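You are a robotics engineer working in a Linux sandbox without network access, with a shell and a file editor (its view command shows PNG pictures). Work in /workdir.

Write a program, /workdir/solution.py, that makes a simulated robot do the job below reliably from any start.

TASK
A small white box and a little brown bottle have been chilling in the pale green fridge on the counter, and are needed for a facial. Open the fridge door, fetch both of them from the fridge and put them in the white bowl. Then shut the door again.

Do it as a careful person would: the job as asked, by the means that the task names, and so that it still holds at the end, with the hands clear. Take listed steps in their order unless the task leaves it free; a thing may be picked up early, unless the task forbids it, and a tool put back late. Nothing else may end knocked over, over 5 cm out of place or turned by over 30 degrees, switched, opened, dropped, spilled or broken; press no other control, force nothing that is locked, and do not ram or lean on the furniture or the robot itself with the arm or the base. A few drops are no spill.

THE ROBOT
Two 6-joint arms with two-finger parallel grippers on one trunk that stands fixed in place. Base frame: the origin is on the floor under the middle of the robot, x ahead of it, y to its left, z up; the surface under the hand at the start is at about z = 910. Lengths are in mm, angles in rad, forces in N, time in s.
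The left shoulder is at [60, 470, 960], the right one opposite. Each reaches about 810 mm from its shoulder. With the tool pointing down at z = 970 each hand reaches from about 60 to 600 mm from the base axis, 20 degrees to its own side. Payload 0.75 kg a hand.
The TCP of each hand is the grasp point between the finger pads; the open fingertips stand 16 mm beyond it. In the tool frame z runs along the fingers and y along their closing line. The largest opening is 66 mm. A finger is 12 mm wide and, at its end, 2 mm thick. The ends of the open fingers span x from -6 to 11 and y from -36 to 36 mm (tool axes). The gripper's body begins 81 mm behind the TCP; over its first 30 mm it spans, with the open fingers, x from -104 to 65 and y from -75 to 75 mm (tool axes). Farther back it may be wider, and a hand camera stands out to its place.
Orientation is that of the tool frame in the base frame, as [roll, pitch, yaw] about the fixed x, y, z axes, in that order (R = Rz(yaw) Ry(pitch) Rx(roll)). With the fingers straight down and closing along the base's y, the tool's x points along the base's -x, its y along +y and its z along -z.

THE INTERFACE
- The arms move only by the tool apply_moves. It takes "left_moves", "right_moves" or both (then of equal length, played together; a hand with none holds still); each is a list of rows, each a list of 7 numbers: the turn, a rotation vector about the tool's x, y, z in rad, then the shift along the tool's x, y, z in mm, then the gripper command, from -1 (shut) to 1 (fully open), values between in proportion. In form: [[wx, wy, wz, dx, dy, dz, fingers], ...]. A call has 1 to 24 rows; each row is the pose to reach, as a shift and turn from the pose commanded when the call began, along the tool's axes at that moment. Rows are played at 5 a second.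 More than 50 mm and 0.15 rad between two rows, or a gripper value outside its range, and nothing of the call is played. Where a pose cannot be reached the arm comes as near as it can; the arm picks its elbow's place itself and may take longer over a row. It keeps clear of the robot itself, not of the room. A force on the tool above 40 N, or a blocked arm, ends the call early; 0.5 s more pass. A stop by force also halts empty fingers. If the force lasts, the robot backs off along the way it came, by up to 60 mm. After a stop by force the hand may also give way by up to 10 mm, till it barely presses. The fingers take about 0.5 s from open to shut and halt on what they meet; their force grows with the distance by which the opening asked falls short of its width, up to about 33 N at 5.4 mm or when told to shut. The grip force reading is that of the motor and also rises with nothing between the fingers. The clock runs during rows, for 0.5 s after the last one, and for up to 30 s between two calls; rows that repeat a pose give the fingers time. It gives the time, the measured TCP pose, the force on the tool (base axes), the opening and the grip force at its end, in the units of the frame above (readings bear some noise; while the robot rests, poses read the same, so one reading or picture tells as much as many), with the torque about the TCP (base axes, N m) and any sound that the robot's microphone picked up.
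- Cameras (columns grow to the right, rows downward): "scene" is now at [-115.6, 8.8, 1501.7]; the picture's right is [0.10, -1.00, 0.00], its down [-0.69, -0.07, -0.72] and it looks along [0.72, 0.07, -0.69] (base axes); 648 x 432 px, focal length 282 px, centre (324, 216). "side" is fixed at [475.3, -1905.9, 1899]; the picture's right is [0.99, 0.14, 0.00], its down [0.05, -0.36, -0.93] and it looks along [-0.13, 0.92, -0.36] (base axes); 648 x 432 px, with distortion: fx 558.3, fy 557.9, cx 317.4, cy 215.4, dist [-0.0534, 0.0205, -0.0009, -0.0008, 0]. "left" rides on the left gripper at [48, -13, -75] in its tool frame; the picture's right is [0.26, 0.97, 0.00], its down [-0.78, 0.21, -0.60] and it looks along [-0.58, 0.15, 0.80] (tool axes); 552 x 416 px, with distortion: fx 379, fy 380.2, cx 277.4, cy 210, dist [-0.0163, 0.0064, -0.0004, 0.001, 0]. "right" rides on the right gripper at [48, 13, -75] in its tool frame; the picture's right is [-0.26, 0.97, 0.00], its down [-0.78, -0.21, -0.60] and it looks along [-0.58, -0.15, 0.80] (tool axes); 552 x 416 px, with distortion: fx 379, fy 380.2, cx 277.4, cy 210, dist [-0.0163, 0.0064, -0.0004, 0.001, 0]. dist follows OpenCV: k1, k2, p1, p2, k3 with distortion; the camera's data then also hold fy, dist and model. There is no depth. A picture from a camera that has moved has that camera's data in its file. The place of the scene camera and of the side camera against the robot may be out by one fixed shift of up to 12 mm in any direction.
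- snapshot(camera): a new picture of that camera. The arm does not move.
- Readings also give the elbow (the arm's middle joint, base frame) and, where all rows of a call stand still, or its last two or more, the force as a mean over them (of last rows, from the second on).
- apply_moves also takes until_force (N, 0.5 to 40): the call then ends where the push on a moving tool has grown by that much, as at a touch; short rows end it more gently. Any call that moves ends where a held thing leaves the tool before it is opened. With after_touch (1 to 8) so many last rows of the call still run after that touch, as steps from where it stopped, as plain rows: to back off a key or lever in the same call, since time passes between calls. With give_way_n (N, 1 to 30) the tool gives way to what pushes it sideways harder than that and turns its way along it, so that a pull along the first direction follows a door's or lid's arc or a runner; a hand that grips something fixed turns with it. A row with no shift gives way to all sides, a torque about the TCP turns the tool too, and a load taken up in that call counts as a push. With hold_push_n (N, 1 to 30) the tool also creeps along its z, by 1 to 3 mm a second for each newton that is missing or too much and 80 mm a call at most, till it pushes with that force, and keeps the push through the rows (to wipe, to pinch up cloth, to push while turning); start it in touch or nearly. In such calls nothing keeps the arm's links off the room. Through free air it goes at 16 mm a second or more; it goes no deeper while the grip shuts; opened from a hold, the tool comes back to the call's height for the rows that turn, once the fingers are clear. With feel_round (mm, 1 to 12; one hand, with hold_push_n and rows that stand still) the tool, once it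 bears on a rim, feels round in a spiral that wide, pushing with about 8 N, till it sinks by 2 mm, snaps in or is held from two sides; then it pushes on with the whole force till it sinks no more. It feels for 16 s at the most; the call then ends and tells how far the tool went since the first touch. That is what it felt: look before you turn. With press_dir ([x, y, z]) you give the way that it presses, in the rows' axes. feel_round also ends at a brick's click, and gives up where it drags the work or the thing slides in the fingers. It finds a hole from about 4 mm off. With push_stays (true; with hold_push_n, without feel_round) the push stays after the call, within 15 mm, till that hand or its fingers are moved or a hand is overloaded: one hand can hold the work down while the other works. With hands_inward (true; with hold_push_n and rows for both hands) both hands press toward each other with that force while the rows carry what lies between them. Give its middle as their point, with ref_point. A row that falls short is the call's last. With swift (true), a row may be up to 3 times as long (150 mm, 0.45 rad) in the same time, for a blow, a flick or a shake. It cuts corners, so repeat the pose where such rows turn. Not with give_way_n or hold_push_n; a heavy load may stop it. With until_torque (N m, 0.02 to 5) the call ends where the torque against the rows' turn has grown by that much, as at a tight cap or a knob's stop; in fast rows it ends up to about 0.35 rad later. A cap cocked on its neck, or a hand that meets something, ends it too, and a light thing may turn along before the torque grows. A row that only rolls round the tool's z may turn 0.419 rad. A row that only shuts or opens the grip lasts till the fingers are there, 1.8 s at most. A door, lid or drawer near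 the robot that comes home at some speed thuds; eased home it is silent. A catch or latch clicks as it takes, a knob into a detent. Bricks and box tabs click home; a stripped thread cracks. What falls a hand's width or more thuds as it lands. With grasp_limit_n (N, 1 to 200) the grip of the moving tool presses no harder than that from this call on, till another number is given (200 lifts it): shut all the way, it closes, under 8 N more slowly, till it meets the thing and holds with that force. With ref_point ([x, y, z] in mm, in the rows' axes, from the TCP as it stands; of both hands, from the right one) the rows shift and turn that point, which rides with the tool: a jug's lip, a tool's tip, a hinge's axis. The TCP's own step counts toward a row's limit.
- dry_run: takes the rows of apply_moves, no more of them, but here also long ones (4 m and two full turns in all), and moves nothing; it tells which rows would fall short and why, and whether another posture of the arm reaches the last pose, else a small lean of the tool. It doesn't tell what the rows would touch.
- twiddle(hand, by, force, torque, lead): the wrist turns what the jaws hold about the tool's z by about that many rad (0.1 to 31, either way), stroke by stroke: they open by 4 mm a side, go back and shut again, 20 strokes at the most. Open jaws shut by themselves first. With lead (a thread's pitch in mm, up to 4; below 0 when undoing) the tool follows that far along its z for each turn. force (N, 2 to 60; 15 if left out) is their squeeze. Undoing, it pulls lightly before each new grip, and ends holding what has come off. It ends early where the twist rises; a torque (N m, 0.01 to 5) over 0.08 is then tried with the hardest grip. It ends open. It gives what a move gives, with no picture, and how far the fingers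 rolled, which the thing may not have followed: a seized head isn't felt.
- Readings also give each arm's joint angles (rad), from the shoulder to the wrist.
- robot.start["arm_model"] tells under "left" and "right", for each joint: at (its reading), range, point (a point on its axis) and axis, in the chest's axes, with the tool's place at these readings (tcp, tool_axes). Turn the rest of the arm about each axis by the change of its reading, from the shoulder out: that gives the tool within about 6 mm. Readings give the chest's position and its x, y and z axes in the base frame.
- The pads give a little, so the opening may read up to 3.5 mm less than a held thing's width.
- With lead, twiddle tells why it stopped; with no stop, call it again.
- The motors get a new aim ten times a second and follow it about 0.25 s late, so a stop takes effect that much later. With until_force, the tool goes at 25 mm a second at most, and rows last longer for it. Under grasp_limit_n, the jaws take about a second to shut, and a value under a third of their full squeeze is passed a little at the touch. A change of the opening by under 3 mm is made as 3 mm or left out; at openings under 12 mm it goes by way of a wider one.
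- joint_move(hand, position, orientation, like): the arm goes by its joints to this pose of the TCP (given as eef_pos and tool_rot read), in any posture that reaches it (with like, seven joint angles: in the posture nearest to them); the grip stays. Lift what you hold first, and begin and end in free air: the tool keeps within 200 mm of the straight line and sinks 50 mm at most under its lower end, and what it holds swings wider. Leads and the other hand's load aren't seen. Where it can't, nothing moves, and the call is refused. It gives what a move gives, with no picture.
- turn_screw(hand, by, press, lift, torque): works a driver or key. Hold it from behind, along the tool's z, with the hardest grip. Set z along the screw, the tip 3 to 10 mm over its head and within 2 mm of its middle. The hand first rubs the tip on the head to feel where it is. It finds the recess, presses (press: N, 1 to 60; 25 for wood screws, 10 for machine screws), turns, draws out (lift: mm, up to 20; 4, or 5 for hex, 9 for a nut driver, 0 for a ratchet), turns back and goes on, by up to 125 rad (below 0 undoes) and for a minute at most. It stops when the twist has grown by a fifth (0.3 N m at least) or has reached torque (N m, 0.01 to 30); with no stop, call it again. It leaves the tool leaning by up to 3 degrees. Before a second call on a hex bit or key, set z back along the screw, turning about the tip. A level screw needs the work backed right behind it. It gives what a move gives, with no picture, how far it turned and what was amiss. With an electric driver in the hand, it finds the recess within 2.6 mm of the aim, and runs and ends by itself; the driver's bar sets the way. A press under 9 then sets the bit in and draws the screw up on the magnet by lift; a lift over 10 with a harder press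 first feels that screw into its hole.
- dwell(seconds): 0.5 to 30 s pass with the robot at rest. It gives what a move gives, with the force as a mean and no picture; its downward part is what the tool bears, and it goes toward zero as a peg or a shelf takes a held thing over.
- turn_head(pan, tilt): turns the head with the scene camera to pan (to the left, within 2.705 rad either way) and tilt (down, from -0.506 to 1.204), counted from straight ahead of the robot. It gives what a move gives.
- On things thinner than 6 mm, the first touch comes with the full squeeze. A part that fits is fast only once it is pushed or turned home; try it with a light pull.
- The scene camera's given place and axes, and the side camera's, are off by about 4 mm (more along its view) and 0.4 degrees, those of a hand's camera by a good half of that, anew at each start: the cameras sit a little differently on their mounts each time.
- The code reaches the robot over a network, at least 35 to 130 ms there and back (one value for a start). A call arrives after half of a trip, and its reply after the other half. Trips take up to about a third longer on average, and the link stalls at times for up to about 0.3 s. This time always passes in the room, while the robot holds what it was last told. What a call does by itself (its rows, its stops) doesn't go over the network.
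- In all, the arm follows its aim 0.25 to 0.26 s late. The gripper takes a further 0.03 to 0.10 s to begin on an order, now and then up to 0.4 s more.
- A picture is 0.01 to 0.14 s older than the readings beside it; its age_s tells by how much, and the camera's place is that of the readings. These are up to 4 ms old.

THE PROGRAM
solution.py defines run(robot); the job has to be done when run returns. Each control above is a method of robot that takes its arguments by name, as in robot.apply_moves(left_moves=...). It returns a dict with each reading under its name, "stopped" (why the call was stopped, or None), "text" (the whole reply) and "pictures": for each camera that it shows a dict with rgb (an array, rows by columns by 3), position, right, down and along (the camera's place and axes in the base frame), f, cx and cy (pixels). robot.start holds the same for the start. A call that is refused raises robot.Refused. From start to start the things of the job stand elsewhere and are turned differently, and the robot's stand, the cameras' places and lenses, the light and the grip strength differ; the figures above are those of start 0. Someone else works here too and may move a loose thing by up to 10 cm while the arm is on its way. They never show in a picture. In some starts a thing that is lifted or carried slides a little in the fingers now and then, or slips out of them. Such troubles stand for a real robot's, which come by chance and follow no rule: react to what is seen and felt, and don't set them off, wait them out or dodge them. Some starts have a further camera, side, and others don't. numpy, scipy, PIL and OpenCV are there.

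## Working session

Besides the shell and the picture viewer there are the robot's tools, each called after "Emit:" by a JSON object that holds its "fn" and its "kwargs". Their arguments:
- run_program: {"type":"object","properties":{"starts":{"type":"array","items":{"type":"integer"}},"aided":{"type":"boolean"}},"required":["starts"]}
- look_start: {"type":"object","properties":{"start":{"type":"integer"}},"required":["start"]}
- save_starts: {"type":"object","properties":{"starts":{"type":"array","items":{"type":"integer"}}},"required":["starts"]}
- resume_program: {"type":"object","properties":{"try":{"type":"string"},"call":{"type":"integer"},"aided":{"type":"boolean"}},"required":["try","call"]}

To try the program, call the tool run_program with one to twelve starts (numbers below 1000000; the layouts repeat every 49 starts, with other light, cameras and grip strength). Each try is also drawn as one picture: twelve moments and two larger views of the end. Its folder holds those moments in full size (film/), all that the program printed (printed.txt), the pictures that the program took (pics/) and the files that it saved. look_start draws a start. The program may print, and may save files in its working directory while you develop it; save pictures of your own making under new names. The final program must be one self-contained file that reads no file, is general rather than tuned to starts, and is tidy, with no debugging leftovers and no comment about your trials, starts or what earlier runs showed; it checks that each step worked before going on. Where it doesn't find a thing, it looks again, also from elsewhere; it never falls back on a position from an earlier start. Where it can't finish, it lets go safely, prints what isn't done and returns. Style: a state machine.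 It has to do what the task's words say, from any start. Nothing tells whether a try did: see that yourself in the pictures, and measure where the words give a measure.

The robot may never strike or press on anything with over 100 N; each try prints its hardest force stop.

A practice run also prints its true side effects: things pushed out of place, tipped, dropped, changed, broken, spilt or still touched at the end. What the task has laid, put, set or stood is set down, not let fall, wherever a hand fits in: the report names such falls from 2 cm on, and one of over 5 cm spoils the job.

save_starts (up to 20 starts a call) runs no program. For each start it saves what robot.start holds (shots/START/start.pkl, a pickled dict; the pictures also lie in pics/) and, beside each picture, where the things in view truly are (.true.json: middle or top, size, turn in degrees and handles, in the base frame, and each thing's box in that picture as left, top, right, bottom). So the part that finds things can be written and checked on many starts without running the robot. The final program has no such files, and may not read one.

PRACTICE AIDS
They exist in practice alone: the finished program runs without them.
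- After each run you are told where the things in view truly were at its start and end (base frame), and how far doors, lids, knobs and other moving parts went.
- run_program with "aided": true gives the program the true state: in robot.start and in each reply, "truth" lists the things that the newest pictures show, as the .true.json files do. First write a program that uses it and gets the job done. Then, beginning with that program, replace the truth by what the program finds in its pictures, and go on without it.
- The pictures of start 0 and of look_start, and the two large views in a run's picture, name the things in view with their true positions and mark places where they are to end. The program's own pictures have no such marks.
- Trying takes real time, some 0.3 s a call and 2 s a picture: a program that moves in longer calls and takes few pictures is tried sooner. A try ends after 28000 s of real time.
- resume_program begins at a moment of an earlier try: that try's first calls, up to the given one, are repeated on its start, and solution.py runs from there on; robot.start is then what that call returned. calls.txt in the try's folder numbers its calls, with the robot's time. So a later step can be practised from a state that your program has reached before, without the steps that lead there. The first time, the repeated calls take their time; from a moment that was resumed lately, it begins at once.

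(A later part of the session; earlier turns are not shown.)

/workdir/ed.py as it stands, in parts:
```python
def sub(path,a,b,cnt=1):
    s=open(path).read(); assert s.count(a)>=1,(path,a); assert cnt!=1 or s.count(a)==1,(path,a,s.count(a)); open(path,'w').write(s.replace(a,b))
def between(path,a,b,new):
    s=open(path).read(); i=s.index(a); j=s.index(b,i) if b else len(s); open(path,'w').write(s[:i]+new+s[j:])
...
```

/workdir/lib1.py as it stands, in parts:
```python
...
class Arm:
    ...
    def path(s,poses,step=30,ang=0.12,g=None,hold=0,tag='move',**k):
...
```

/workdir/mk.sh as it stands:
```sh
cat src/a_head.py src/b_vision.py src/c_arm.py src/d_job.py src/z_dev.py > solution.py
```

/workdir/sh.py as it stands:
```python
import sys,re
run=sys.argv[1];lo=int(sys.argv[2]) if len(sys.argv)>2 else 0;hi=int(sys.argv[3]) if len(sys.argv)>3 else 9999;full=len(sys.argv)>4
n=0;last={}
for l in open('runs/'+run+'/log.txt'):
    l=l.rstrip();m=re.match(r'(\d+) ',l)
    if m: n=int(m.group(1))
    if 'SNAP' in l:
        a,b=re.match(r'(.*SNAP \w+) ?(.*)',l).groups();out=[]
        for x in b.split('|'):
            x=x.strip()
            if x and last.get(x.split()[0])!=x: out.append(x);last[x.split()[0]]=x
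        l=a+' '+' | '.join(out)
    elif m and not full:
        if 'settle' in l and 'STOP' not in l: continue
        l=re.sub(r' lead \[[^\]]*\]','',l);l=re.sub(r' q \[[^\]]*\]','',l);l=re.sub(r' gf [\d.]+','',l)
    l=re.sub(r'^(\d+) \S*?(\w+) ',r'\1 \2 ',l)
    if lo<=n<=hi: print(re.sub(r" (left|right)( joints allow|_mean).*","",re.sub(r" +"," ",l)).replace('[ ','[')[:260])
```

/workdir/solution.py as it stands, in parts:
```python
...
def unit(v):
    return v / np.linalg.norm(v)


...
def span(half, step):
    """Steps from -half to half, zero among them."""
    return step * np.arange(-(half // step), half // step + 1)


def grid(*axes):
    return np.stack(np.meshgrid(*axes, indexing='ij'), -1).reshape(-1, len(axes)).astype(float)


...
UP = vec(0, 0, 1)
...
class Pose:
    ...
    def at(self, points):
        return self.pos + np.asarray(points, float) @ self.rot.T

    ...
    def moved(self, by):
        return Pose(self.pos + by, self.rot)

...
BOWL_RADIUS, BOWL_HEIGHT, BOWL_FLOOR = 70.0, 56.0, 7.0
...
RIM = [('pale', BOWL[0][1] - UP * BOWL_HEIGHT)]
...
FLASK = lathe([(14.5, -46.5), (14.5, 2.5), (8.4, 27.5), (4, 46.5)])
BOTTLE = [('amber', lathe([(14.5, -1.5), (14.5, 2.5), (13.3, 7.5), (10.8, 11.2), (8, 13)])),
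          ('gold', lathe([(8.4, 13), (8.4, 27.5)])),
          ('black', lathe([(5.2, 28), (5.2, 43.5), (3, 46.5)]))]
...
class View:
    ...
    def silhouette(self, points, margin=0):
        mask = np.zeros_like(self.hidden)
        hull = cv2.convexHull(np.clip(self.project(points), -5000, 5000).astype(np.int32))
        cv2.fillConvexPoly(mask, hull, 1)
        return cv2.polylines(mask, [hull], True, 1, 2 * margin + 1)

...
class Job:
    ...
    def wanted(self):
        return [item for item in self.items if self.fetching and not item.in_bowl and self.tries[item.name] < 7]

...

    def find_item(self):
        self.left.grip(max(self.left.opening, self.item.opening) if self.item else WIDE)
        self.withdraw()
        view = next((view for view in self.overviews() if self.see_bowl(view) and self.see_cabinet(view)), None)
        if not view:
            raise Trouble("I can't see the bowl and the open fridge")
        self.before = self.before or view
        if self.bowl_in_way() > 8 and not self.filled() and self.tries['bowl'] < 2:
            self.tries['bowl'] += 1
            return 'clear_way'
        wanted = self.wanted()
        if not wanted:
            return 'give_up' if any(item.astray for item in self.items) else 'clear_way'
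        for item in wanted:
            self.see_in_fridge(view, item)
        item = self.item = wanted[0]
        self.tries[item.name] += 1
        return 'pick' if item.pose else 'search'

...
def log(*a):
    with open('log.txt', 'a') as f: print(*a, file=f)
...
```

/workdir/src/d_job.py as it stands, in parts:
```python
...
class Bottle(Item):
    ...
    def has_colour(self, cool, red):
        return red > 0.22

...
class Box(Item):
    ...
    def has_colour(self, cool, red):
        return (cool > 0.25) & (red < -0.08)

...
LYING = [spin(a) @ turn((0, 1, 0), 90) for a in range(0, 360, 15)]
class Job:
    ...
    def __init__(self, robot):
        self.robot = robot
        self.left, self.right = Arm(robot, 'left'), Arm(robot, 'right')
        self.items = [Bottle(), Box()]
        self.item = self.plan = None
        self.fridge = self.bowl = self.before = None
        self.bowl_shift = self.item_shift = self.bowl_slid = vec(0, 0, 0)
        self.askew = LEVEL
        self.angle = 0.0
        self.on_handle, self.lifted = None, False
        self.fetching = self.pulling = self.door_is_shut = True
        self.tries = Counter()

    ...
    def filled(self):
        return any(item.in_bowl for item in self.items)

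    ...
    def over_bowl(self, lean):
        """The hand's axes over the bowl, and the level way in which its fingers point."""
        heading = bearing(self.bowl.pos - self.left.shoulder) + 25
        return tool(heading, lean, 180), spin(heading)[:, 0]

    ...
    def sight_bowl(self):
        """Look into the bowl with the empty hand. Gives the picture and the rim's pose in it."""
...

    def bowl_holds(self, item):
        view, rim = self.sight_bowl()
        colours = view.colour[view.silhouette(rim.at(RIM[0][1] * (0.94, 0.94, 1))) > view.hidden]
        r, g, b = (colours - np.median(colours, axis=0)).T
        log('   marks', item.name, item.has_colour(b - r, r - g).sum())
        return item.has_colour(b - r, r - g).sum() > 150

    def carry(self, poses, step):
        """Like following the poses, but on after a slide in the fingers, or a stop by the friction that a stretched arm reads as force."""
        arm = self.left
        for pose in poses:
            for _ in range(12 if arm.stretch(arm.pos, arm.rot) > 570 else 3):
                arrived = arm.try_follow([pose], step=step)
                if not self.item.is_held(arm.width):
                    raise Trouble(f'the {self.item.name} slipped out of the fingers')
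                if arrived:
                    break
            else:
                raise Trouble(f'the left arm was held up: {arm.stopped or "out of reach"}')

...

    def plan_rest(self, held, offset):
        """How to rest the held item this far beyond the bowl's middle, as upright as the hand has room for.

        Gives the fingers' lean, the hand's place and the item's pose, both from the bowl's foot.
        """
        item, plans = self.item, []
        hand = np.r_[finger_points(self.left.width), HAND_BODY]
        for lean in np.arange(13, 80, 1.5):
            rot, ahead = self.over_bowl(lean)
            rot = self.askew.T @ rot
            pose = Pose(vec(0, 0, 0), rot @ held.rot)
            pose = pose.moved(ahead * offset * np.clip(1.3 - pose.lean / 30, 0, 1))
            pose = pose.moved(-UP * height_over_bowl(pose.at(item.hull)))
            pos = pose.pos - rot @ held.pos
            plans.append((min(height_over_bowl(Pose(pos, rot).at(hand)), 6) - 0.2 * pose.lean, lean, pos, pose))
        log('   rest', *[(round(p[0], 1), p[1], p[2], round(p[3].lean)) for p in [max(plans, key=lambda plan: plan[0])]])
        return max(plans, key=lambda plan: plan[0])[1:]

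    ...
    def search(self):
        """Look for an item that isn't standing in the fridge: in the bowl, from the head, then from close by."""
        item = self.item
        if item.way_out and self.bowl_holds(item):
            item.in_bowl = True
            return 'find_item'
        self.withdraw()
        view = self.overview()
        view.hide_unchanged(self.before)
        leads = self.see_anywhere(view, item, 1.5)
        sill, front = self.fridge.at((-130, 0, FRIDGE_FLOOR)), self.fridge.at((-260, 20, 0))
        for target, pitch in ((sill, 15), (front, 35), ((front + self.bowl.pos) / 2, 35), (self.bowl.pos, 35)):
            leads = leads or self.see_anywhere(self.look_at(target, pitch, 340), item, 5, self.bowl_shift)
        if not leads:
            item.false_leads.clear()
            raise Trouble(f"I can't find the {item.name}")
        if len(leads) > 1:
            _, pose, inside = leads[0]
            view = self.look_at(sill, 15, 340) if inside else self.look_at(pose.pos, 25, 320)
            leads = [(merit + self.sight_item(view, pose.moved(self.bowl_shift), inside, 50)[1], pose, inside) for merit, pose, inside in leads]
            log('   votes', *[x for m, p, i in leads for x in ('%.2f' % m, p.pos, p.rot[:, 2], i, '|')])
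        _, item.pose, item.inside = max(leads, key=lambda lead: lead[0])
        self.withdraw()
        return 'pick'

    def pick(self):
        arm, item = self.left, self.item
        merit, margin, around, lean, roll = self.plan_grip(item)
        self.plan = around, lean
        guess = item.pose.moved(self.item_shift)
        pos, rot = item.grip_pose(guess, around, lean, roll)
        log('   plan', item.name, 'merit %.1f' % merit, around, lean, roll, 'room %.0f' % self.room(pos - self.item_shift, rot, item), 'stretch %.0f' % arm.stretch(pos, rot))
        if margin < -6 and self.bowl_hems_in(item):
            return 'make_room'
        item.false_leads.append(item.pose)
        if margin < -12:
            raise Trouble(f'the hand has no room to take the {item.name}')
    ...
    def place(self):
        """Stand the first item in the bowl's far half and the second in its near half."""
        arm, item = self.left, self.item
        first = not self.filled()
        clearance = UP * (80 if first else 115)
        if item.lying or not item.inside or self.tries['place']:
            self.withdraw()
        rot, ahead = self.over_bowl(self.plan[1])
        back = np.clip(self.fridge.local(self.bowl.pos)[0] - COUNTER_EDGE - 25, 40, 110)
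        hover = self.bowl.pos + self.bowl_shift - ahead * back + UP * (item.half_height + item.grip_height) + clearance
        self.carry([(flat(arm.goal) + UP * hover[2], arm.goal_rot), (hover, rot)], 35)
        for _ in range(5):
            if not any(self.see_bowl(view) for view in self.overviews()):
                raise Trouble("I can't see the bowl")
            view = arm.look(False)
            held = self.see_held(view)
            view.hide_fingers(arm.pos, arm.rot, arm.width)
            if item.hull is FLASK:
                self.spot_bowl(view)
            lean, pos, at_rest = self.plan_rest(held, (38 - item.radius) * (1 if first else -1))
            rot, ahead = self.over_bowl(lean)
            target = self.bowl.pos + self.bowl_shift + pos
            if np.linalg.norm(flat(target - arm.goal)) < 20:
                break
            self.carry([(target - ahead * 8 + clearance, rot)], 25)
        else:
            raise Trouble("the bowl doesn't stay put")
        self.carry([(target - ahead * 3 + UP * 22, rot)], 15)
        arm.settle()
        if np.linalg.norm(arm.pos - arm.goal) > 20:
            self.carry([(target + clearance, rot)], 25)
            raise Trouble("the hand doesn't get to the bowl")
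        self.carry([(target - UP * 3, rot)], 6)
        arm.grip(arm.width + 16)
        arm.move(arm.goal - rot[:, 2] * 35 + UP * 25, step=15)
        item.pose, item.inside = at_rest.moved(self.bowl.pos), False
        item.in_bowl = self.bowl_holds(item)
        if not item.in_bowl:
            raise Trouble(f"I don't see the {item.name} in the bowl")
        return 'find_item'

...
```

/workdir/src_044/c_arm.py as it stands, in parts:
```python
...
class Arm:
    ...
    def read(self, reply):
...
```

View /workdir/m.png

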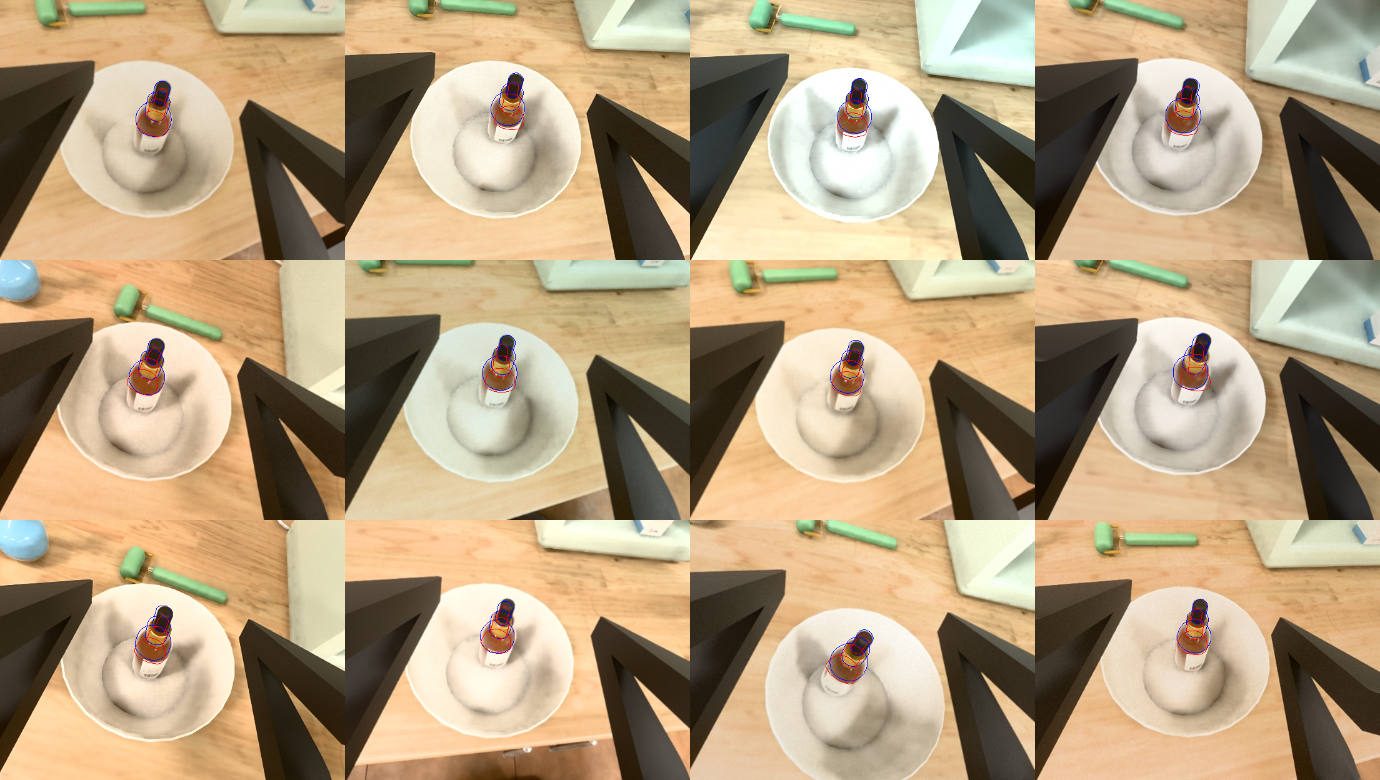

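```bash
cd /workdir && cat > /tmp/e.py <<'EOF'
import sys
sys.path.insert(0,'/workdir')
from ed import *
between(D, "    def bowl_holds(self, item):", "    def carry(self, poses, step):", '''    def see_in_bowl(self, item):
        """See whether the item is in the bowl, and whether the bottle lies across the bowl's floor."""
        view, rim = self.sight_bowl()
        colours = view.colour[view.silhouette(rim.at(RIM[0][1] * (0.94, 0.94, 1))) > view.hidden]
        r, g, b = (colours - np.median(colours, axis=0)).T
        log('   marks', item.name, item.has_colour(b - r, r - g).sum())
        item.in_bowl = item.has_colour(b - r, r - g).sum() > 150
        if item.in_bowl and item.hull is FLASK:
            floor = Pose(rim.at(UP * (BOWL_FLOOR - BOWL_HEIGHT)), rim.rot)
            _, standing = search(view, BOTTLE, floor.at(grid(span(36, 3), span(36, 3), [item.half_height])), [rim.rot], 5, 10)
            pose, lying = search(view, BOTTLE, floor.at(grid(span(9, 3), span(9, 3), [16])), [rim.rot @ rot for rot in LYING], 5, 10)
            log('   in bowl: standing %.2f lying %.2f' % (standing, lying), pose.rot[:, 2])
            self.beside_bottle = unit(np.cross(UP, pose.rot[:, 2])) if lying > max(standing + 0.05, 0.25) else None

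    def free_spot(self, item):
        """Where the item is to stand, from the bowl's middle: the first in the far half, the second in the near half or beside a lying bottle."""
        ahead = self.over_bowl(0)[1]
        if self.beside_bottle is None:
            return ahead * (38 - item.radius) * (-1 if self.filled() else 1)
        return self.beside_bottle * (29 if self.beside_bottle @ ahead < 0 else -29)

''')
sub(D, "        self.item = self.plan = None\n", "        self.item = self.plan = self.beside_bottle = None\n")
sub(D, '''    def plan_rest(self, held, offset):
        """How to rest the held item this far beyond the bowl's middle, as upright as the hand has room for.''', '''    def plan_rest(self, held):
        """How to rest the held item in the bowl, as upright as the hand has room for.''')
sub(D, """            rot, ahead = self.over_bowl(lean)
            rot = self.askew.T @ rot
""", """            rot = self.askew.T @ self.over_bowl(lean)[0]
""")
sub(D, "pose.moved(ahead * offset * np.clip(", "pose.moved(self.free_spot(item) * np.clip(")
sub(D, """        if item.way_out and self.bowl_holds(item):
            item.in_bowl = True
            return 'find_item'
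""", """        if item.way_out:
            self.see_in_bowl(item)
        if item.in_bowl:
            return 'find_item'
""")
sub(D, '''        """Stand the first item in the bowl's far half and the second in its near half."""
        arm, item = self.left, self.item
        first = not self.filled()
        clearance = UP * (80 if first else 115)
''', '''        arm, item = self.left, self.item
        clearance = UP * (115 if self.filled() else 80)
''')
sub(D, "self.plan_rest(held, (38 - item.radius) * (1 if first else -1))", "self.plan_rest(held)")
sub(D, "        item.in_bowl = self.bowl_holds(item)\n", "        self.see_in_bowl(item)\n")
EOF
cat ed.py; python3 /tmp/e.py && sh mk.sh && cat x9.py >> solution.py && python3 -c "import solution" && grep -n "bowl_holds\|def carry\|first" src/d_job.py; python3 sh.py 046_start36 | cut -c1-170 | awk '/INJECT/{f=1} f' | grep -v -E "^[0-9]+ .* (l|r) t[0-9]" | head -64
```

```text
def sub(path,a,b,cnt=1):
    s=open(path).read(); assert s.count(a)>=1,(path,a); assert cnt!=1 or s.count(a)==1,(path,a,s.count(a)); open(path,'w').write(s.replace(a,b))
def between(path,a,b,new):
    s=open(path).read(); i=s.index(a); j=s.index(b,i) if b else len(s); open(path,'w').write(s[:i]+new+s[j:])
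A='src/a_head.py';B='src/b_vision.py';C='src/c_arm.py';D='src/d_job.py'
565:        """Where the item is to stand, from the bowl's middle: the first in the far half, the second in the near half or beside a lying bottle."""
571:    def carry(self, poses, step):
 INJECT drop bottle (3, 0.3)
!! lift: the bottle slipped out of the fingers
== find_item
90 overview SNAP scene bottle [623, 64, 972] 40.0 90 | box [601, 28, 1010] 84.0
 see_bowl [457.2 332.4 910. ] q1.00 s0.70
 see_cabinet [712.5 65. 910. ] -0.0 q0.92 s0.52
 see_in_fridge bottle [696.6 152. 1004.5] s0.17
 see_in_fridge box [596.5 41. 1010.5] s0.52
== search
92 overview SNAP scene 
 see_bowl [456.9 331.4 910. ] q1.00 s0.56
93 look SNAP left 
 spot_bowl [7.2 -4.1 -9.5] [-4.4 1.7 0. ] q1.00
 marks bottle 0
96 overview SNAP scene 
 see_anywhere bottle False True 337 [496. -160. 924.5] [-0. -1. 0.] s0.07 q0.50
 see_anywhere bottle False False 368 [460. -164. 956.5] [0. 0. 1.] s0.06 q0.33
 see_anywhere bottle True True 1059 [776.6 160.9 972.5] [1. 0.3 0. ] s0.19 q0.67
 see_anywhere bottle True False 877 [708.6 153. 1004.5] [0. 0. 1.] s0.13 q0.61
98 look SNAP left 
 see_anywhere bottle False True 2367 [691.2 -116.1 915. ] [-0.7 0.7 0. ] s0.21 q0.28
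 see_anywhere bottle False False 2731 [567.2 83.9 947. ] [0. 0. 1.] s0.08 q0.15
 see_anywhere bottle True True 1926 [775.8 148.8 963. ] [-1. 0.3 0. ] s0.29 q0.28
 see_anywhere bottle True False 2049 [675.8 156.9 995. ] [0. 0. 1.] s0.18 q0.20
100 look SNAP left 
 see_anywhere bottle False True 6670 [627.2 247.9 915. ] [-0.5 0.9 0. ] s0.20 q0.23
 see_anywhere bottle False False 5548 [447.2 23.9 947. ] [0. 0. 1.] s0.14 q0.11
 see_anywhere bottle True True 376 [587.8 100.9 963. ] [-0. -1. 0.] s0.24 q0.31
 see_anywhere bottle True False 107 [591.8 92.9 995. ] [0. 0. 1.] s0.09 q0.13
102 look SNAP left 
 see_anywhere bottle False True 5500 [591.2 371.9 915. ] [1. 0. 0.] s0.26 q0.32
 see_anywhere bottle False False 4664 [567.2 351.9 947. ] [0. 0. 1.] s0.17 q0.17
 see_anywhere bottle True True 656 [615.8 84.9 963. ] [-1. -0.3 0. ] s0.30 q0.38
 see_anywhere bottle True False 362 [583.8 96.9 995. ] [0. 0. 1.] s0.16 q0.33
104 look SNAP left 
 see_anywhere bottle False True 4190 [331.2 235.9 915. ] [-0.5 0.9 0. ] s0.25 q0.26
 see_anywhere bottle False False 4043 [575.2 375.9 947. ] [0. 0. 1.] s0.18 q0.27
 see_anywhere bottle True True 819 [619.8 112.9 963. ] [0.9 -0.5 0. ] s0.12 q0.16
 see_anywhere bottle True False 320 [583.8 156.9 995. ] [0. 0. 1.] s0.05 q0.06
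!! search: I can't find the bottle
== find_item
108 overview SNAP scene 
 see_bowl [457.2 332.4 910. ] q1.00 s0.70
 see_cabinet [712.4 64.9 910. ] 0.0 q0.94 s0.52
 see_in_fridge bottle [700.4 151.9 1004.5] s0.16
 see_in_fridge box [596.4 40.9 1010.5] s0.51
== search
110 overview SNAP scene 
 see_bowl [457. 331.2 910. ] q0.97 s0.55
111 look SNAP left 
 spot_bowl [7. -4.2 -9.6] [-4.4 1.7 -0. ] q1.00
 marks bottle 0
114 overview SNAP scene 
 see_anywhere bottle False True 311 [496. -160. 924.5] [-0. -1. 0.] s0.06 q0.44
 see_anywhere bottle False False 368 [460. -164. 956.5] [0. 0. 1.] s0.05 q0.33
 see_anywhere bottle True True 1041 [588.4 112.9 972.5] [-0.3 -1. 0. ] s0.18 q0.47
 see_anywhere bottle True False 849 [716.4 152.9 1004.5] [0. 0. 1.] s0.11 q0.57
116 look SNAP left 
 see_anywhere bottle False True 2546 [679. -112.2 914.9] [-0.7 0.7 0. ] s0.21 q0.26
 see_anywhere bottle False False 2910 [567. 83.8 946.9] [0. 0. 1.] s0.08 q0.13
 see_anywhere bottle True True 1925 [775.4 148.7 962.9] [-1. 0.3 0. ] s0.28 q0.29
 see_anywhere bottle True False 2054 [679.4 156.7 994.9] [0. 0. 1.] s0.19 q0.21
118 look SNAP left 
 see_anywhere bottle False True 6690 [627. 247.8 914.9] [-0.5 0.9 0. ] s0.21 q0.21
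```

```bash
cd /workdir && cat > /tmp/e.py <<'EOF'
import sys
sys.path.insert(0,'/workdir')
from ed import *
sub(D, "        item = self.item = wanted[0]\n", "        item = self.item = min(wanted, key=lambda item: self.tries[item.name] // 3)\n")
sub(D, "    def find_item(self):\n", '    def find_item(self):\n        """Choose what to fetch next. One item may hide or block the other, so they take turns after three attempts."""\n')
EOF
python3 /tmp/e.py && sh mk.sh && cat x9.py >> solution.py && python3 -c "import solution" && rm -rf src_047 && cp -r src src_047
```

```text
(no output)
```

Emit:
{"fn": "run_program", "kwargs": {"starts": [3,27,36,15,5,30], "aided": true}}

```text
start 3: the program ran to its end; ended at 350 s after 278 calls; force stops 0; side effects: none; picture: runs/047_start3/film.png
truly, at the start (base frame, mm): skincare fridge door middle [463.0, -49.0, 1070.0], turned to 0.0 degrees (shut 0.0, open 115.0); manicure soak bowl middle [388.0, 195.0, 938.0], turned 4.0 degrees; skincare fridge power switch middle [530.0, -189.0, 960.0], turned to -10.0 degrees (shut -10.0, open 10.0); skincare fridge middle [620.0, -50.0, 1065.0], turned -90.0 degrees; jade roller middle [550.0, 233.0, 918.0], turned 180.0 degrees; cooling globe middle [400.0, 410.0, 972.0], turned 90.0 degrees; jade roller stone middle [550.0, 295.0, 921.0], turned to 1.6 degrees (shut 0.0, open 360.0)
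truly, at the end (base frame, mm): skincare fridge door middle [462.0, -49.0, 1070.0], turned to 0.0 degrees (shut 0.0, open 115.0); lavender oil bottle middle [417.0, 211.0, 972.0], turned -82.0 degrees; manicure soak bowl middle [400.0, 214.0, 938.0], turned 13.0 degrees; eye gel box middle [387.0, 213.0, 955.0], turned 86.0 degrees; coconut oil bottle middle [430.0, 510.0, 979.0], turned -90.0 degrees; cooling globe middle [400.0, 410.0, 972.0], turned 90.0 degrees; almond oil bottle middle [430.0, 610.0, 979.0], turned -90.0 degrees; cooling globe middle [520.0, 410.0, 972.0], turned 90.0 degrees; teal wax pot middle [400.0, 730.0, 954.0], turned 90.0 degrees; jade roller stone middle [550.0, 295.0, 921.0], turned to 1.6 degrees (shut 0.0, open 360.0); skincare fridge power switch middle [529.0, -189.0, 960.0], turned to -10.0 degrees (shut -10.0, open 10.0)
truly, parts that move: skincare fridge door turns from 0 (shut) to 115 (open) degrees: 0 at the start, 0 to 96.4 on the way, 0 at the end; skincare fridge power switch turns from -10 (shut) to 10 (open) degrees: -10 at the start, -10 to -10 on the way, -10 at the end; jade roller stone turns from 0 (shut) to 360 (open) degrees: 1.6 at the start, 1.6 to 1.6 on the way, 1.6 at the end; massage oil warmer power switch turns from -10 (shut) to 10 (open) degrees: -10 at the start, -10 to -10 on the way, -10 at the end
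place: the bottle slipped out of the fingers
pick: the bottle isn't where it seemed to be
search: I can't find the bottle
pick: the fingers missed the bottle
search: I can't find the bottle
Both are in the bowl and the door is shut.

start 27: the program ran to its end; ended at 350 s after 268 calls; force stops 0; side effects: none; picture: runs/047_start27/film.png
truly, at the start (base frame, mm): skincare fridge door middle [463.0, -49.0, 1070.0], turned to 0.0 degrees (shut 0.0, open 115.0); manicure soak bowl middle [376.0, 226.0, 938.0], turned 61.0 degrees; skincare fridge power switch middle [530.0, -189.0, 960.0], turned to -10.0 degrees (shut -10.0, open 10.0); skincare fridge middle [620.0, -50.0, 1065.0], turned -90.0 degrees; jade roller middle [550.0, 233.0, 918.0], turned 180.0 degrees; cooling globe middle [400.0, 410.0, 972.0], turned 90.0 degrees; jade roller stone middle [550.0, 295.0, 921.0], turned to 1.6 degrees (shut 0.0, open 360.0)
truly, at the end (base frame, mm): skincare fridge door middle [306.0, -191.0, 1070.0], turned to 104.5 degrees (shut 0.0, open 115.0); lavender oil bottle middle [449.0, -73.0, 924.0], turned 19.0 degrees; manicure soak bowl middle [376.0, 226.0, 938.0], turned 61.0 degrees; eye gel box middle [384.0, 222.0, 966.0], turned 78.0 degrees; coconut oil bottle middle [430.0, 510.0, 979.0], turned -90.0 degrees; cooling globe middle [400.0, 410.0, 972.0], turned 90.0 degrees; almond oil bottle middle [430.0, 610.0, 979.0], turned -90.0 degrees; cooling globe middle [520.0, 410.0, 972.0], turned 90.0 degrees; teal wax pot middle [400.0, 730.0, 954.0], turned 90.0 degrees; jade roller stone middle [550.0, 295.0, 921.0], turned to 1.6 degrees (shut 0.0, open 360.0)
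truly, parts that move: skincare fridge door turns from 0 (shut) to 115 (open) degrees: 0 at the start, 0 to 104.5 on the way, 104.5 at the end; skincare fridge power switch turns from -10 (shut) to 10 (open) degrees: -10 at the start, -10 to -10 on the way, -10 at the end; jade roller stone turns from 0 (shut) to 360 (open) degrees: 1.6 at the start, 1.6 to 1.6 on the way, 1.6 at the end; massage oil warmer power switch turns from -10 (shut) to 10 (open) degrees: -10 at the start, -10 to -10 on the way, -10 at the end
lift: the bottle slipped out of the fingers
pick: the hand has no room to take the bottle
pick: the fingers missed the bottle
pick: the fingers missed the bottle
pick: the fingers missed the bottle
pick: the fingers missed the bottle
pick: the hand has no room to take the bottle
Not done: the bottle is not in the bowl; the door may not be shut

start 36: the program ran to its end; ended at 255 s after 206 calls; force stops 0; side effects: none; picture: runs/047_start36/film.png
truly, at the start (base frame, mm): skincare fridge door middle [563.0, 51.0, 1070.0], turned to 0.0 degrees (shut 0.0, open 115.0); manicure soak bowl middle [464.0, 318.0, 938.0], turned 69.0 degrees; cooling globe middle [500.0, 510.0, 972.0], turned 90.0 degrees
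truly, at the end (base frame, mm): skincare fridge door middle [562.0, 51.0, 1070.0], turned to 0.0 degrees (shut 0.0, open 115.0); manicure soak bowl middle [464.0, 318.0, 938.0], turned 69.0 degrees; eye gel box middle [446.0, 316.0, 966.0], turned 98.0 degrees; cooling globe middle [500.0, 510.0, 972.0], turned 90.0 degrees; coconut oil bottle middle [530.0, 610.0, 979.0], turned -90.0 degrees; almond oil bottle middle [530.0, 710.0, 979.0], turned -90.0 degrees; cooling globe middle [620.0, 510.0, 972.0], turned 90.0 degrees
truly, parts that move: skincare fridge door turns from 0 (shut) to 115 (open) degrees: 0 at the start, 0 to 96.3 on the way, 0 at the end; jade roller stone turns from 0 (shut) to 360 (open) degrees: 1.6 at the start, 1.6 to 1.6 on the way, 1.6 at the end; massage oil warmer power switch turns from -10 (shut) to 10 (open) degrees: -10 at the start, -10 to -10 on the way, -10 at the end
lift: the bottle slipped out of the fingers
Both are in the bowl and the door is shut.

start 15: the program ran to its end; ended at 342 s after 282 calls; force stops 0; side effects: soak bowl was pushed out of place; picture: runs/047_start15/film.png
truly, at the start (base frame, mm): skincare fridge door middle [513.0, -49.0, 1070.0], turned to 0.0 degrees (shut 0.0, open 115.0); manicure soak bowl middle [378.0, 132.0, 938.0], turned 133.0 degrees; coconut oil bottle middle [480.0, 510.0, 979.0], turned -90.0 degrees; cooling globe middle [450.0, 410.0, 972.0], turned 90.0 degrees; almond oil bottle middle [480.0, 610.0, 979.0], turned -90.0 degrees; cooling globe middle [570.0, 410.0, 972.0], turned 90.0 degrees; teal wax pot middle [450.0, 730.0, 954.0], turned 90.0 degrees; skincare fridge power switch middle [580.0, -189.0, 960.0], turned to -10.0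 degrees (shut -10.0, open 10.0); jade roller stone middle [600.0, 295.0, 921.0], turned to 1.6 degrees (shut 0.0, open 360.0); skincare fridge middle [670.0, -50.0, 1065.0], turned -90.0 degrees; massage oil warmer power switch middle [676.0, 555.0, 945.0], turned to -10.0 degrees (shut -10.0, open 10.0)
truly, at the end (base frame, mm): skincare fridge door middle [513.0, -53.0, 1070.0], turned to 0.0 degrees (shut 0.0, open 115.0); lavender oil bottle middle [363.0, 66.0, 961.0], turned -95.0 degrees; manicure soak bowl middle [344.0, 80.0, 938.0], turned 133.0 degrees; eye gel box middle [327.0, 81.0, 966.0], turned 85.0 degrees; cooling globe middle [450.0, 410.0, 972.0], turned 90.0 degrees; coconut oil bottle middle [480.0, 510.0, 979.0], turned -90.0 degrees; almond oil bottle middle [480.0, 610.0, 979.0], turned -90.0 degrees; cooling globe middle [570.0, 410.0, 972.0], turned 90.0 degrees; teal wax pot middle [450.0, 730.0, 954.0], turned 90.0 degrees
truly, parts that move: skincare fridge door turns from 0 (shut) to 115 (open) degrees: 0 at the start, 0 to 95.9 on the way, 0 at the end; skincare fridge power switch turns from -10 (shut) to 10 (open) degrees: -10 at the start, -10 to -10 on the way, -10 at the end; jade roller stone turns from 0 (shut) to 360 (open) degrees: 1.6 at the start, 1.6 to 1.6 on the way, 1.6 at the end; massage oil warmer power switch turns from -10 (shut) to 10 (open) degrees: -10 at the start, -10 to -10 on the way, -10 at the end; third warming counter cupboard door turns from 0 (shut) to 94 (open) degrees: 0 at the start, 0 to 0 on the way, 0 at the end
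place: the bottle slipped out of the fingers
search: I can't find the bottle
Both are in the bowl and the door is shut.

start 5: the program ran to its end; ended at 328 s after 272 calls; force stops 0; side effects: eye gel box was dropped, not set down; eye gel box was let fall 7 cm into its place; picture: runs/047_start5/film.png
truly, at the start (base frame, mm): skincare fridge door middle [463.0, -49.0, 1070.0], turned to 0.0 degrees (shut 0.0, open 115.0); manicure soak bowl middle [414.0, 183.0, 938.0], turned 96.0 degrees; coconut oil bottle middle [430.0, 510.0, 979.0], turned -90.0 degrees; cooling globe middle [400.0, 410.0, 972.0], turned 90.0 degrees; almond oil bottle middle [430.0, 610.0, 979.0], turned -90.0 degrees; cooling globe middle [520.0, 410.0, 972.0], turned 90.0 degrees; skincare fridge power switch middle [530.0, -189.0, 960.0], turned to -10.0 degrees (shut -10.0, open 10.0); teal wax pot middle [400.0, 730.0, 954.0], turned 90.0 degrees; jade roller stone middle [550.0, 295.0, 921.0], turned to 1.6 degrees (shut 0.0, open 360.0); massage oil warmer power switch middle [626.0, 555.0, 945.0], turned to -10.0 degrees (shut -10.0, open 10.0); skincare fridge middle [620.0, -50.0, 1065.0], turned -90.0 degrees; jade roller middle [550.0, 233.0, 918.0], turned -180.0 degrees; massage oil warmer middle [680.0, 550.0, 965.0], turned -90.0 degrees
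truly, at the end (base frame, mm): skincare fridge door middle [314.0, -177.0, 1070.0], turned to 94.7 degrees (shut 0.0, open 115.0); lavender oil bottle middle [423.0, 176.0, 961.0], turned -41.0 degrees; manicure soak bowl middle [414.0, 183.0, 938.0], turned 96.0 degrees; eye gel box middle [436.0, -61.0, 951.0], turned 59.0 degrees; coconut oil bottle middle [430.0, 510.0, 979.0], turned -90.0 degrees; cooling globe middle [400.0, 410.0, 972.0], turned 90.0 degrees; almond oil bottle middle [430.0, 610.0, 979.0], turned -90.0 degrees; cooling globe middle [520.0, 410.0, 972.0], turned 90.0 degrees; teal wax pot middle [400.0, 730.0, 954.0], turned 90.0 degrees; jade roller stone middle [550.0, 295.0, 921.0], turned to 1.6 degrees (shut 0.0, open 360.0); skincare fridge power switch middle [528.0, -187.0, 960.0], turned to -10.0 degrees (shut -10.0, open 10.0)
truly, parts that move: skincare fridge door turns from 0 (shut) to 115 (open) degrees: 0 at the start, 0 to 94.7 on the way, 94.7 at the end; skincare fridge power switch turns from -10 (shut) to 10 (open) degrees: -10 at the start, -10 to -10 on the way, -10 at the end; jade roller stone turns from 0 (shut) to 360 (open) degrees: 1.6 at the start, 1.6 to 1.6 on the way, 1.6 at the end; massage oil warmer power switch turns from -10 (shut) to 10 (open) degrees: -10 at the start, -10 to -10 on the way, -10 at the end; right warming counter cupboard door turns from 0 (shut) to 94 (open) degrees: 0 at the start, 0 to 0 on the way, 0 at the end
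lift: the bottle slipped out of the fingers
lift: the box slipped out of the fingers
pick: the box isn't where it seemed to be
pick: the box isn't where it seemed to be
pick: the hand has no room to take the box
pick: the box isn't where it seemed to be
pick: the hand has no room to take the box
pick: the box isn't where it seemed to be
Not done: the box is not in the bowl; the door may not be shut

start 30: the program ran to its end; ended at 223 s after 181 calls; force stops 0; side effects: none; picture: runs/047_start30/film.png
truly, at the start (base frame, mm): skincare fridge door middle [463.0, -49.0, 1070.0], turned to 0.0 degrees (shut 0.0, open 115.0); manicure soak bowl middle [323.0, 245.0, 938.0], turned 78.0 degrees; cooling globe middle [400.0, 410.0, 972.0], turned 90.0 degrees; jade roller middle [550.0, 233.0, 918.0], turned -180.0 degrees; skincare fridge middle [620.0, -50.0, 1065.0], turned -90.0 degrees; jade roller stone middle [550.0, 295.0, 921.0], turned to 1.6 degrees (shut 0.0, open 360.0)
truly, at the end (base frame, mm): skincare fridge door middle [462.0, -49.0, 1070.0], turned to 0.0 degrees (shut 0.0, open 115.0); lavender oil bottle middle [341.0, 241.0, 960.0], turned -128.0 degrees; manicure soak bowl middle [323.0, 245.0, 938.0], turned 78.0 degrees; eye gel box middle [309.0, 247.0, 966.0], turned 76.0 degrees; coconut oil bottle middle [430.0, 510.0, 979.0], turned -90.0 degrees; cooling globe middle [400.0, 410.0, 972.0], turned 90.0 degrees; almond oil bottle middle [430.0, 610.0, 979.0], turned -90.0 degrees; cooling globe middle [520.0, 410.0, 972.0], turned 90.0 degrees; teal wax pot middle [400.0, 730.0, 954.0], turned 90.0 degrees; jade roller stone middle [550.0, 295.0, 921.0], turned to 1.6 degrees (shut 0.0, open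 360.0); skincare fridge power switch middle [530.0, -189.0, 960.0], turned to -10.0 degrees (shut -10.0, open 10.0)
truly, parts that move: skincare fridge door turns from 0 (shut) to 115 (open) degrees: 0 at the start, 0 to 95.1 on the way, 0 at the end; jade roller stone turns from 0 (shut) to 360 (open) degrees: 1.6 at the start, 1.6 to 1.6 on the way, 1.6 at the end; skincare fridge power switch turns from -10 (shut) to 10 (open) degrees: -10 at the start, -10 to -10 on the way, -10 at the end; right warming counter cupboard door turns from 0 (shut) to 94 (open) degrees: 0 at the start, 0 to 0 on the way, 0 at the end; massage oil warmer power switch turns from -10 (shut) to 10 (open) degrees: -10 at the start, -10 to -10 on the way, -10 at the end
lift: the bottle slipped out of the fingers
Both are in the bowl and the door is shut.
```

```bash
cd /workdir && python3 sh.py 047_start15 | cut -c1-170 | grep -E "^==|!!|bowl \[|lack|slid|INJ|plan|marks" | grep -v "see_bowl\|spot_bowl" | head -70; echo; python3 sh.py 047_start36 | cut -c1-170 | grep -E "bottle|in bowl|!!" | tail -14
```

```text
== survey
4 overview SNAP scene door [513, -49, 1070] 0.0 | bowl [378, 132, 938] 133.0 | fridge [670, -50, 1065] -90.0
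== clear_way
 lack 4.8
12 slide_bowl l t17 at [294.8 74.5 1065.4] err [-1.7 1.7 -1.7] F [-10.5 21.6 -11.6] w 65.9
14 slide_bowl l t20 at [360.5 166.2 994.2] err [0.3 -1.2 -8.6] F [11.6 -13.7 4.9] w 0.0
15 overview SNAP scene bowl [371, 74, 938] 133.0
16 slide_bowl l t21 at [365.3 154.8 1119.2] err [-0.2 1.5 -3.6] F [-15.3 16.4 -14.4] w 0.0
18 overview SNAP scene bowl [368, 50, 938] 133.0
 lack 74.7
20 slide_bowl l t28 at [286.7 -0.5 1050.9] err [-8.8 18.7 -16.2] F [-11.7 26.5 -12.6] w 65.6
22 slide_bowl l t30 at [345.8 80.4 985.1] err [-0.1 -1.1 -18.1] F [14.4 -22.3 5.1] w 0.0
24 slide_bowl l t31 at [345. 81.6 956.9] err [-0.9 0.1 -11.3] F [10.7 -15.4 5.1] w 0.0
27 slide_bowl l t36 at [310.1 146.4 979.5] err [1.6 -3.1 11.3] F [10.5 -16.9 3.4] w 0.0
28 overview SNAP scene bowl [343, 93, 938] 129.0
29 slide_bowl l t38 at [296.6 172.2 981.9] err [1.8 -2.1 13.7] F [9.7 -15.6 3.3] w 0.0
30 overview SNAP scene bowl [334, 107, 938] 127.0
31 slide_bowl l t40 at [291.1 181.8 981.5] err [2.1 -3. 13.3] F [9.5 -14.8 3.3] w 0.0
33 slide_bowl l t41 at [285.6 193.3 982.4] err [2.4 -2.1 14.2] F [9. -14.8 3.3] w 0.0
 bowl slid [-34.7 55.8 0. ]
35 slide_bowl l t43 at [292.2 182.9 1108.9] err [1.8 0.6 20.7] F [-9.2 12.9 -11.9] w 0.0
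 lack 8.5
39 slide_bowl l t50 at [261.4 35.4 1066.2] err [-0.3 -1.5 -0.9] F [-9.9 24.6 -13.2] w 65.9
41 slide_bowl l t52 at [311.1 136.5 998.6] err [0. -2.3 -4. ] F [7.6 -12.6 5.1] w 0.0
43 slide_bowl l t54 at [310.7 137.2 971.8] err [-0.4 -1.6 4.2] F [3.4 -4. 7.1] w 0.0
45 slide_bowl l t56 at [305.6 146.7 962. ] err [0.1 -2.1 -5.6] F [10.2 -16.1 0.2] w 0.0
47 slide_bowl l t57 at [299.8 157.7 963.7] err [0.2 -1.5 -3.9] F [10. -15.5 2.2] w 0.0
48 overview SNAP scene bowl [330, 111, 938] 126.0
49 slide_bowl l t58 at [296.4 163.9 964.6] err [-0. -1. -3.] F [10.2 -15.9 2.7] w 0.0
50 overview SNAP scene bowl [326, 115, 938] 126.0
 bowl slid [-43.5 63.3 0. ]
51 slide_bowl l t60 at [303.5 153.3 1085. ] err [-0.3 1.5 -2.6] F [-6.7 8.8 -9.6] w 0.0
53 overview SNAP scene bowl [326, 115, 938] 125.0
 lack -2.9
== open_door
 slid 0.2 came 27.3
== clear_way
 lack -3.0
== open_door
== find_item
== pick
 plan bottle merit 6.5 -15.0 35.0 0.0 room 7 stretch 574
== lift
== place
 INJECT drop bottle (5, 0.25)
!! place: the bottle slipped out of the fingers
== find_item
137 overview SNAP scene bowl [326, 115, 938] 126.0 | bottle [407, 126, 924] 2.0 90
== search
 marks bottle 0
!! search: I can't find the bottle
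== find_item
== search
 marks bottle 0
== pick
 plan bottle merit -41.7 -30.0 45.0 15.0 room -3 stretch 468
== lift
== place
195 overview SNAP scene bowl [310, 123, 938] 130.0 | bottle [299, 137, 1023] -97.0 11
 marks bottle 1253
== find_item
== pick
 plan box merit 7.5 -25.0 15.0 0.0 room 14 stretch 578
== lift
== place
 marks box 1439
== find_item
== clear_way
 lack -21.0
== shut_door

 see_in_fridge bottle [689. 149.2 1004.5] s0.17
 marks bottle 0
 see_anywhere bottle False True 1128 [500. 164. 924.5] [-0.7 0.7 0. ] s0.38 q0.97
 see_anywhere bottle False False 1171 [440. 152. 956.5] [0. 0. 1.] s0.15 q0.44
 see_anywhere bottle True True 866 [781. 161.3 972.5] [1. 0.3 0. ] s0.16 q0.59
 see_anywhere bottle True False 730 [713. 153.3 1004.5] [0. 0. 1.] s0.10 q0.55
 plan bottle merit 3.2 30.0 30.0 0.0 room 16 stretch 449
123 overview SNAP scene bottle [383, 315, 1031] -19.0 5
124 look SNAP left bottle [384, 315, 1032] -19.0 5
126 overview SNAP scene bottle [475, 324, 1032] -19.0 5
134 overview SNAP scene bottle [479, 327, 961] -19.0
 marks bottle 1447
 in bowl: standing 0.56 lying 0.17 [1. 0.3 -0. ]
167 overview SNAP scene bottle [479, 327, 960] -19.0 | box [446, 316, 966] 98.0
```

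View /workdir/runs/047_start36/film.png

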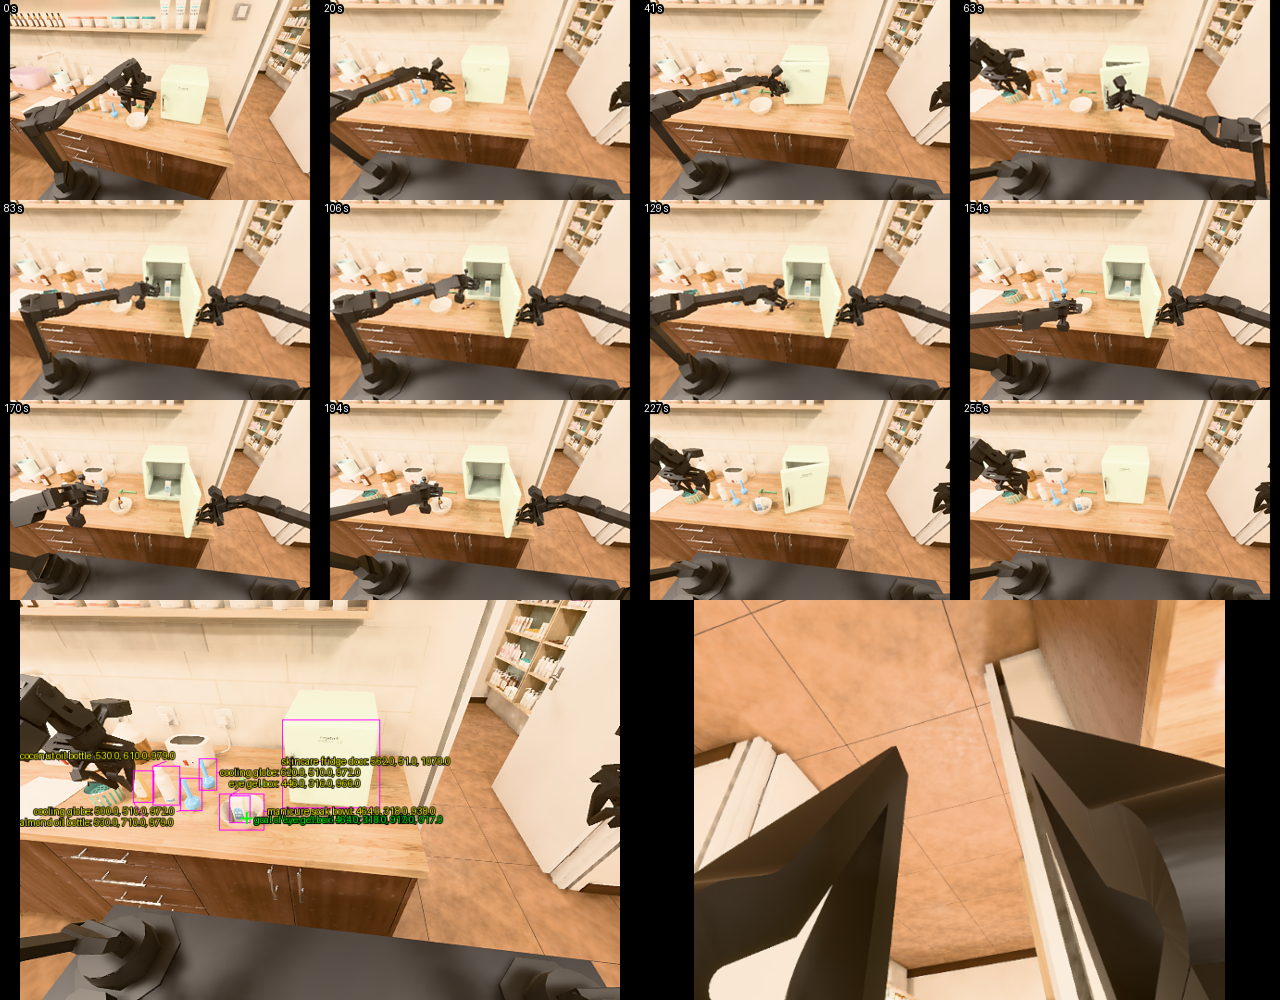

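```bash
cd /workdir && cat > t59.py <<'EOF'
import re, glob, os, numpy as np
for d in sorted(glob.glob('runs/0*_start*')):
    if not os.path.exists(d+'/log.txt'): continue
    t=open(d+'/log.txt').read()
    P=[];
    for m in re.finditer(r'^(\d+) .*SNAP.*bowl \[(-?\d+), (-?\d+), (\d+)\]',t,re.M):
        p=(int(m.group(2)),int(m.group(3)))
        if not P or np.hypot(p[0]-P[-1][1][0],p[1]-P[-1][1][1])>6: P.append((int(m.group(1)),p))
    if P and max(np.hypot(p[0]-P[0][1][0],p[1]-P[0][1][1]) for _,p in P)>40:
        print(d[5:],'end-start %.0f'%np.hypot(*np.subtract(P[-1][1],P[0][1])),'slides',t.count('bowl slid'),P)
EOF
python3 t59.py | cut -c1-260; python3 sh.py 047_start15 12 18 | cut -c1-200; python3 sh.py 047_start15 262 300 | cut -c1-150 | grep -E "bowl \[[0-9]+,|slid|==|slide"
```

```text
019_start26 end-start 41 slides 0 [(4, (487, 214)), (18, (475, 253))]
020_start48 end-start 48 slides 0 [(4, (463, 212)), (19, (439, 254))]
025_start12 end-start 154 slides 0 [(4, (350, 212)), (116, (390, 193)), (134, (433, 180)), (148, (460, 170)), (174, (488, 159)), (322, (493, 178)), (355, (504, 202))]
027_start124 end-start 52 slides 0 [(4, (487, 214)), (20, (467, 262))]
027_start146 end-start 46 slides 0 [(4, (463, 212)), (19, (438, 251))]
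031_start138 end-start 67 slides 0 [(4, (482, 227)), (18, (468, 293))]
032_start124 end-start 56 slides 0 [(4, (487, 214)), (19, (452, 258))]
032_start146 end-start 95 slides 0 [(4, (463, 212)), (19, (420, 145)), (36, (368, 220))]
033_start124 end-start 51 slides 2 [(4, (487, 214)), (18, (460, 289)), (20, (459, 296)), (191, (471, 262))]
033_start146 end-start 94 slides 1 [(4, (463, 212)), (15, (504, 282)), (27, (499, 292)), (29, (494, 301))]
033_start89 end-start 22 slides 2 [(4, (482, 227)), (19, (470, 277)), (21, (465, 299)), (201, (475, 263)), (203, (478, 249))]
034_start173 end-start 21 slides 2 [(4, (487, 214)), (19, (472, 248)), (21, (470, 255)), (187, (477, 239)), (189, (479, 233))]
044_start244 end-start 23 slides 3 [(4, (463, 212)), (18, (453, 238)), (20, (452, 246)), (120, (443, 276)), (122, (443, 285)), (254, (447, 257)), (256, (453, 233))]
047_start15 end-start 62 slides 3 [(4, (378, 132)), (15, (371, 74)), (18, (368, 50)), (28, (343, 93)), (30, (334, 107)), (50, (326, 115)), (195, (310, 123)), (277, (333, 94)), (279, (344, 80))]
12 slide_bowl l t17 at [294.8 74.5 1065.4] err [-1.7 1.7 -1.7] F [-10.5 21.6 -11.6] w 65.9
13 look SNAP left 
 spot_bowl [-2.3 1.7 1.8] [0. 0.3 0. ] q0.97
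14 slide_bowl l t20 at [360.5 166.2 994.2] err [0.3 -1.2 -8.6] F [11.6 -13.7 4.9] w 0.0
15 overview SNAP scene bowl [371, 74, 938] 133.0
 see_bowl [370.4 68.9 910. ] q1.00 s0.68
16 slide_bowl l t21 at [365.3 154.8 1119.2] err [-0.2 1.5 -3.6] F [-15.3 16.4 -14.4] w 0.0
17 travel l t24 at [262.7 446.7 1200.4] err [2.7 -3.3 0.4] F [6.7 -1.5 10.7] w 65.6
18 overview SNAP scene bowl [368, 50, 938] 133.0
 see_bowl [367.9 45.2 910. ] q1.00 s0.70
 lack 74.7
== return_bowl
270 slide_bowl l t328 at [246.1 47.9 1065.8] err [2.6 0.9 -1.3] F [-7.6 22.7 -12.2] w 65.6
272 slide_bowl l t332 at [254.2 195.2 1002.2] err [-1. 0.3 -0.5] F [3.7 -5.3 3.5] w 27.5
274 slide_bowl l t333 at [254.2 195.1 971.6] err [-1. 0.2 3.9] F [0.4 -0.5 4.1] w 0.0
276 slide_bowl l t337 at [284.8 150.6 971.6] err [-2.5 2.5 3.9] F [-11.3 15.7 -2.5] w 0.0
277 overview SNAP scene bowl [333, 94, 938] 132.0 | bottle [352, 80, 961] -96.0 | box [316, 96, 966] 85.0
278 slide_bowl l t339 at [294.7 135.4 973. ] err [-3.3 2.9 5.3] F [-12.2 14.9 -2.2] w 0.0
279 overview SNAP scene bowl [344, 80, 938] 133.0 | bottle [363, 66, 961] -95.0 | box [327, 81, 966] 85.0
 bowl slid [-11.1 18.2 0. ]
280 slide_bowl l t340 at [289.9 142.8 1080.7] err [0.4 -2.1 -7. ] F [-4. 5.5 -9.3] w 0.0
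== finish
```

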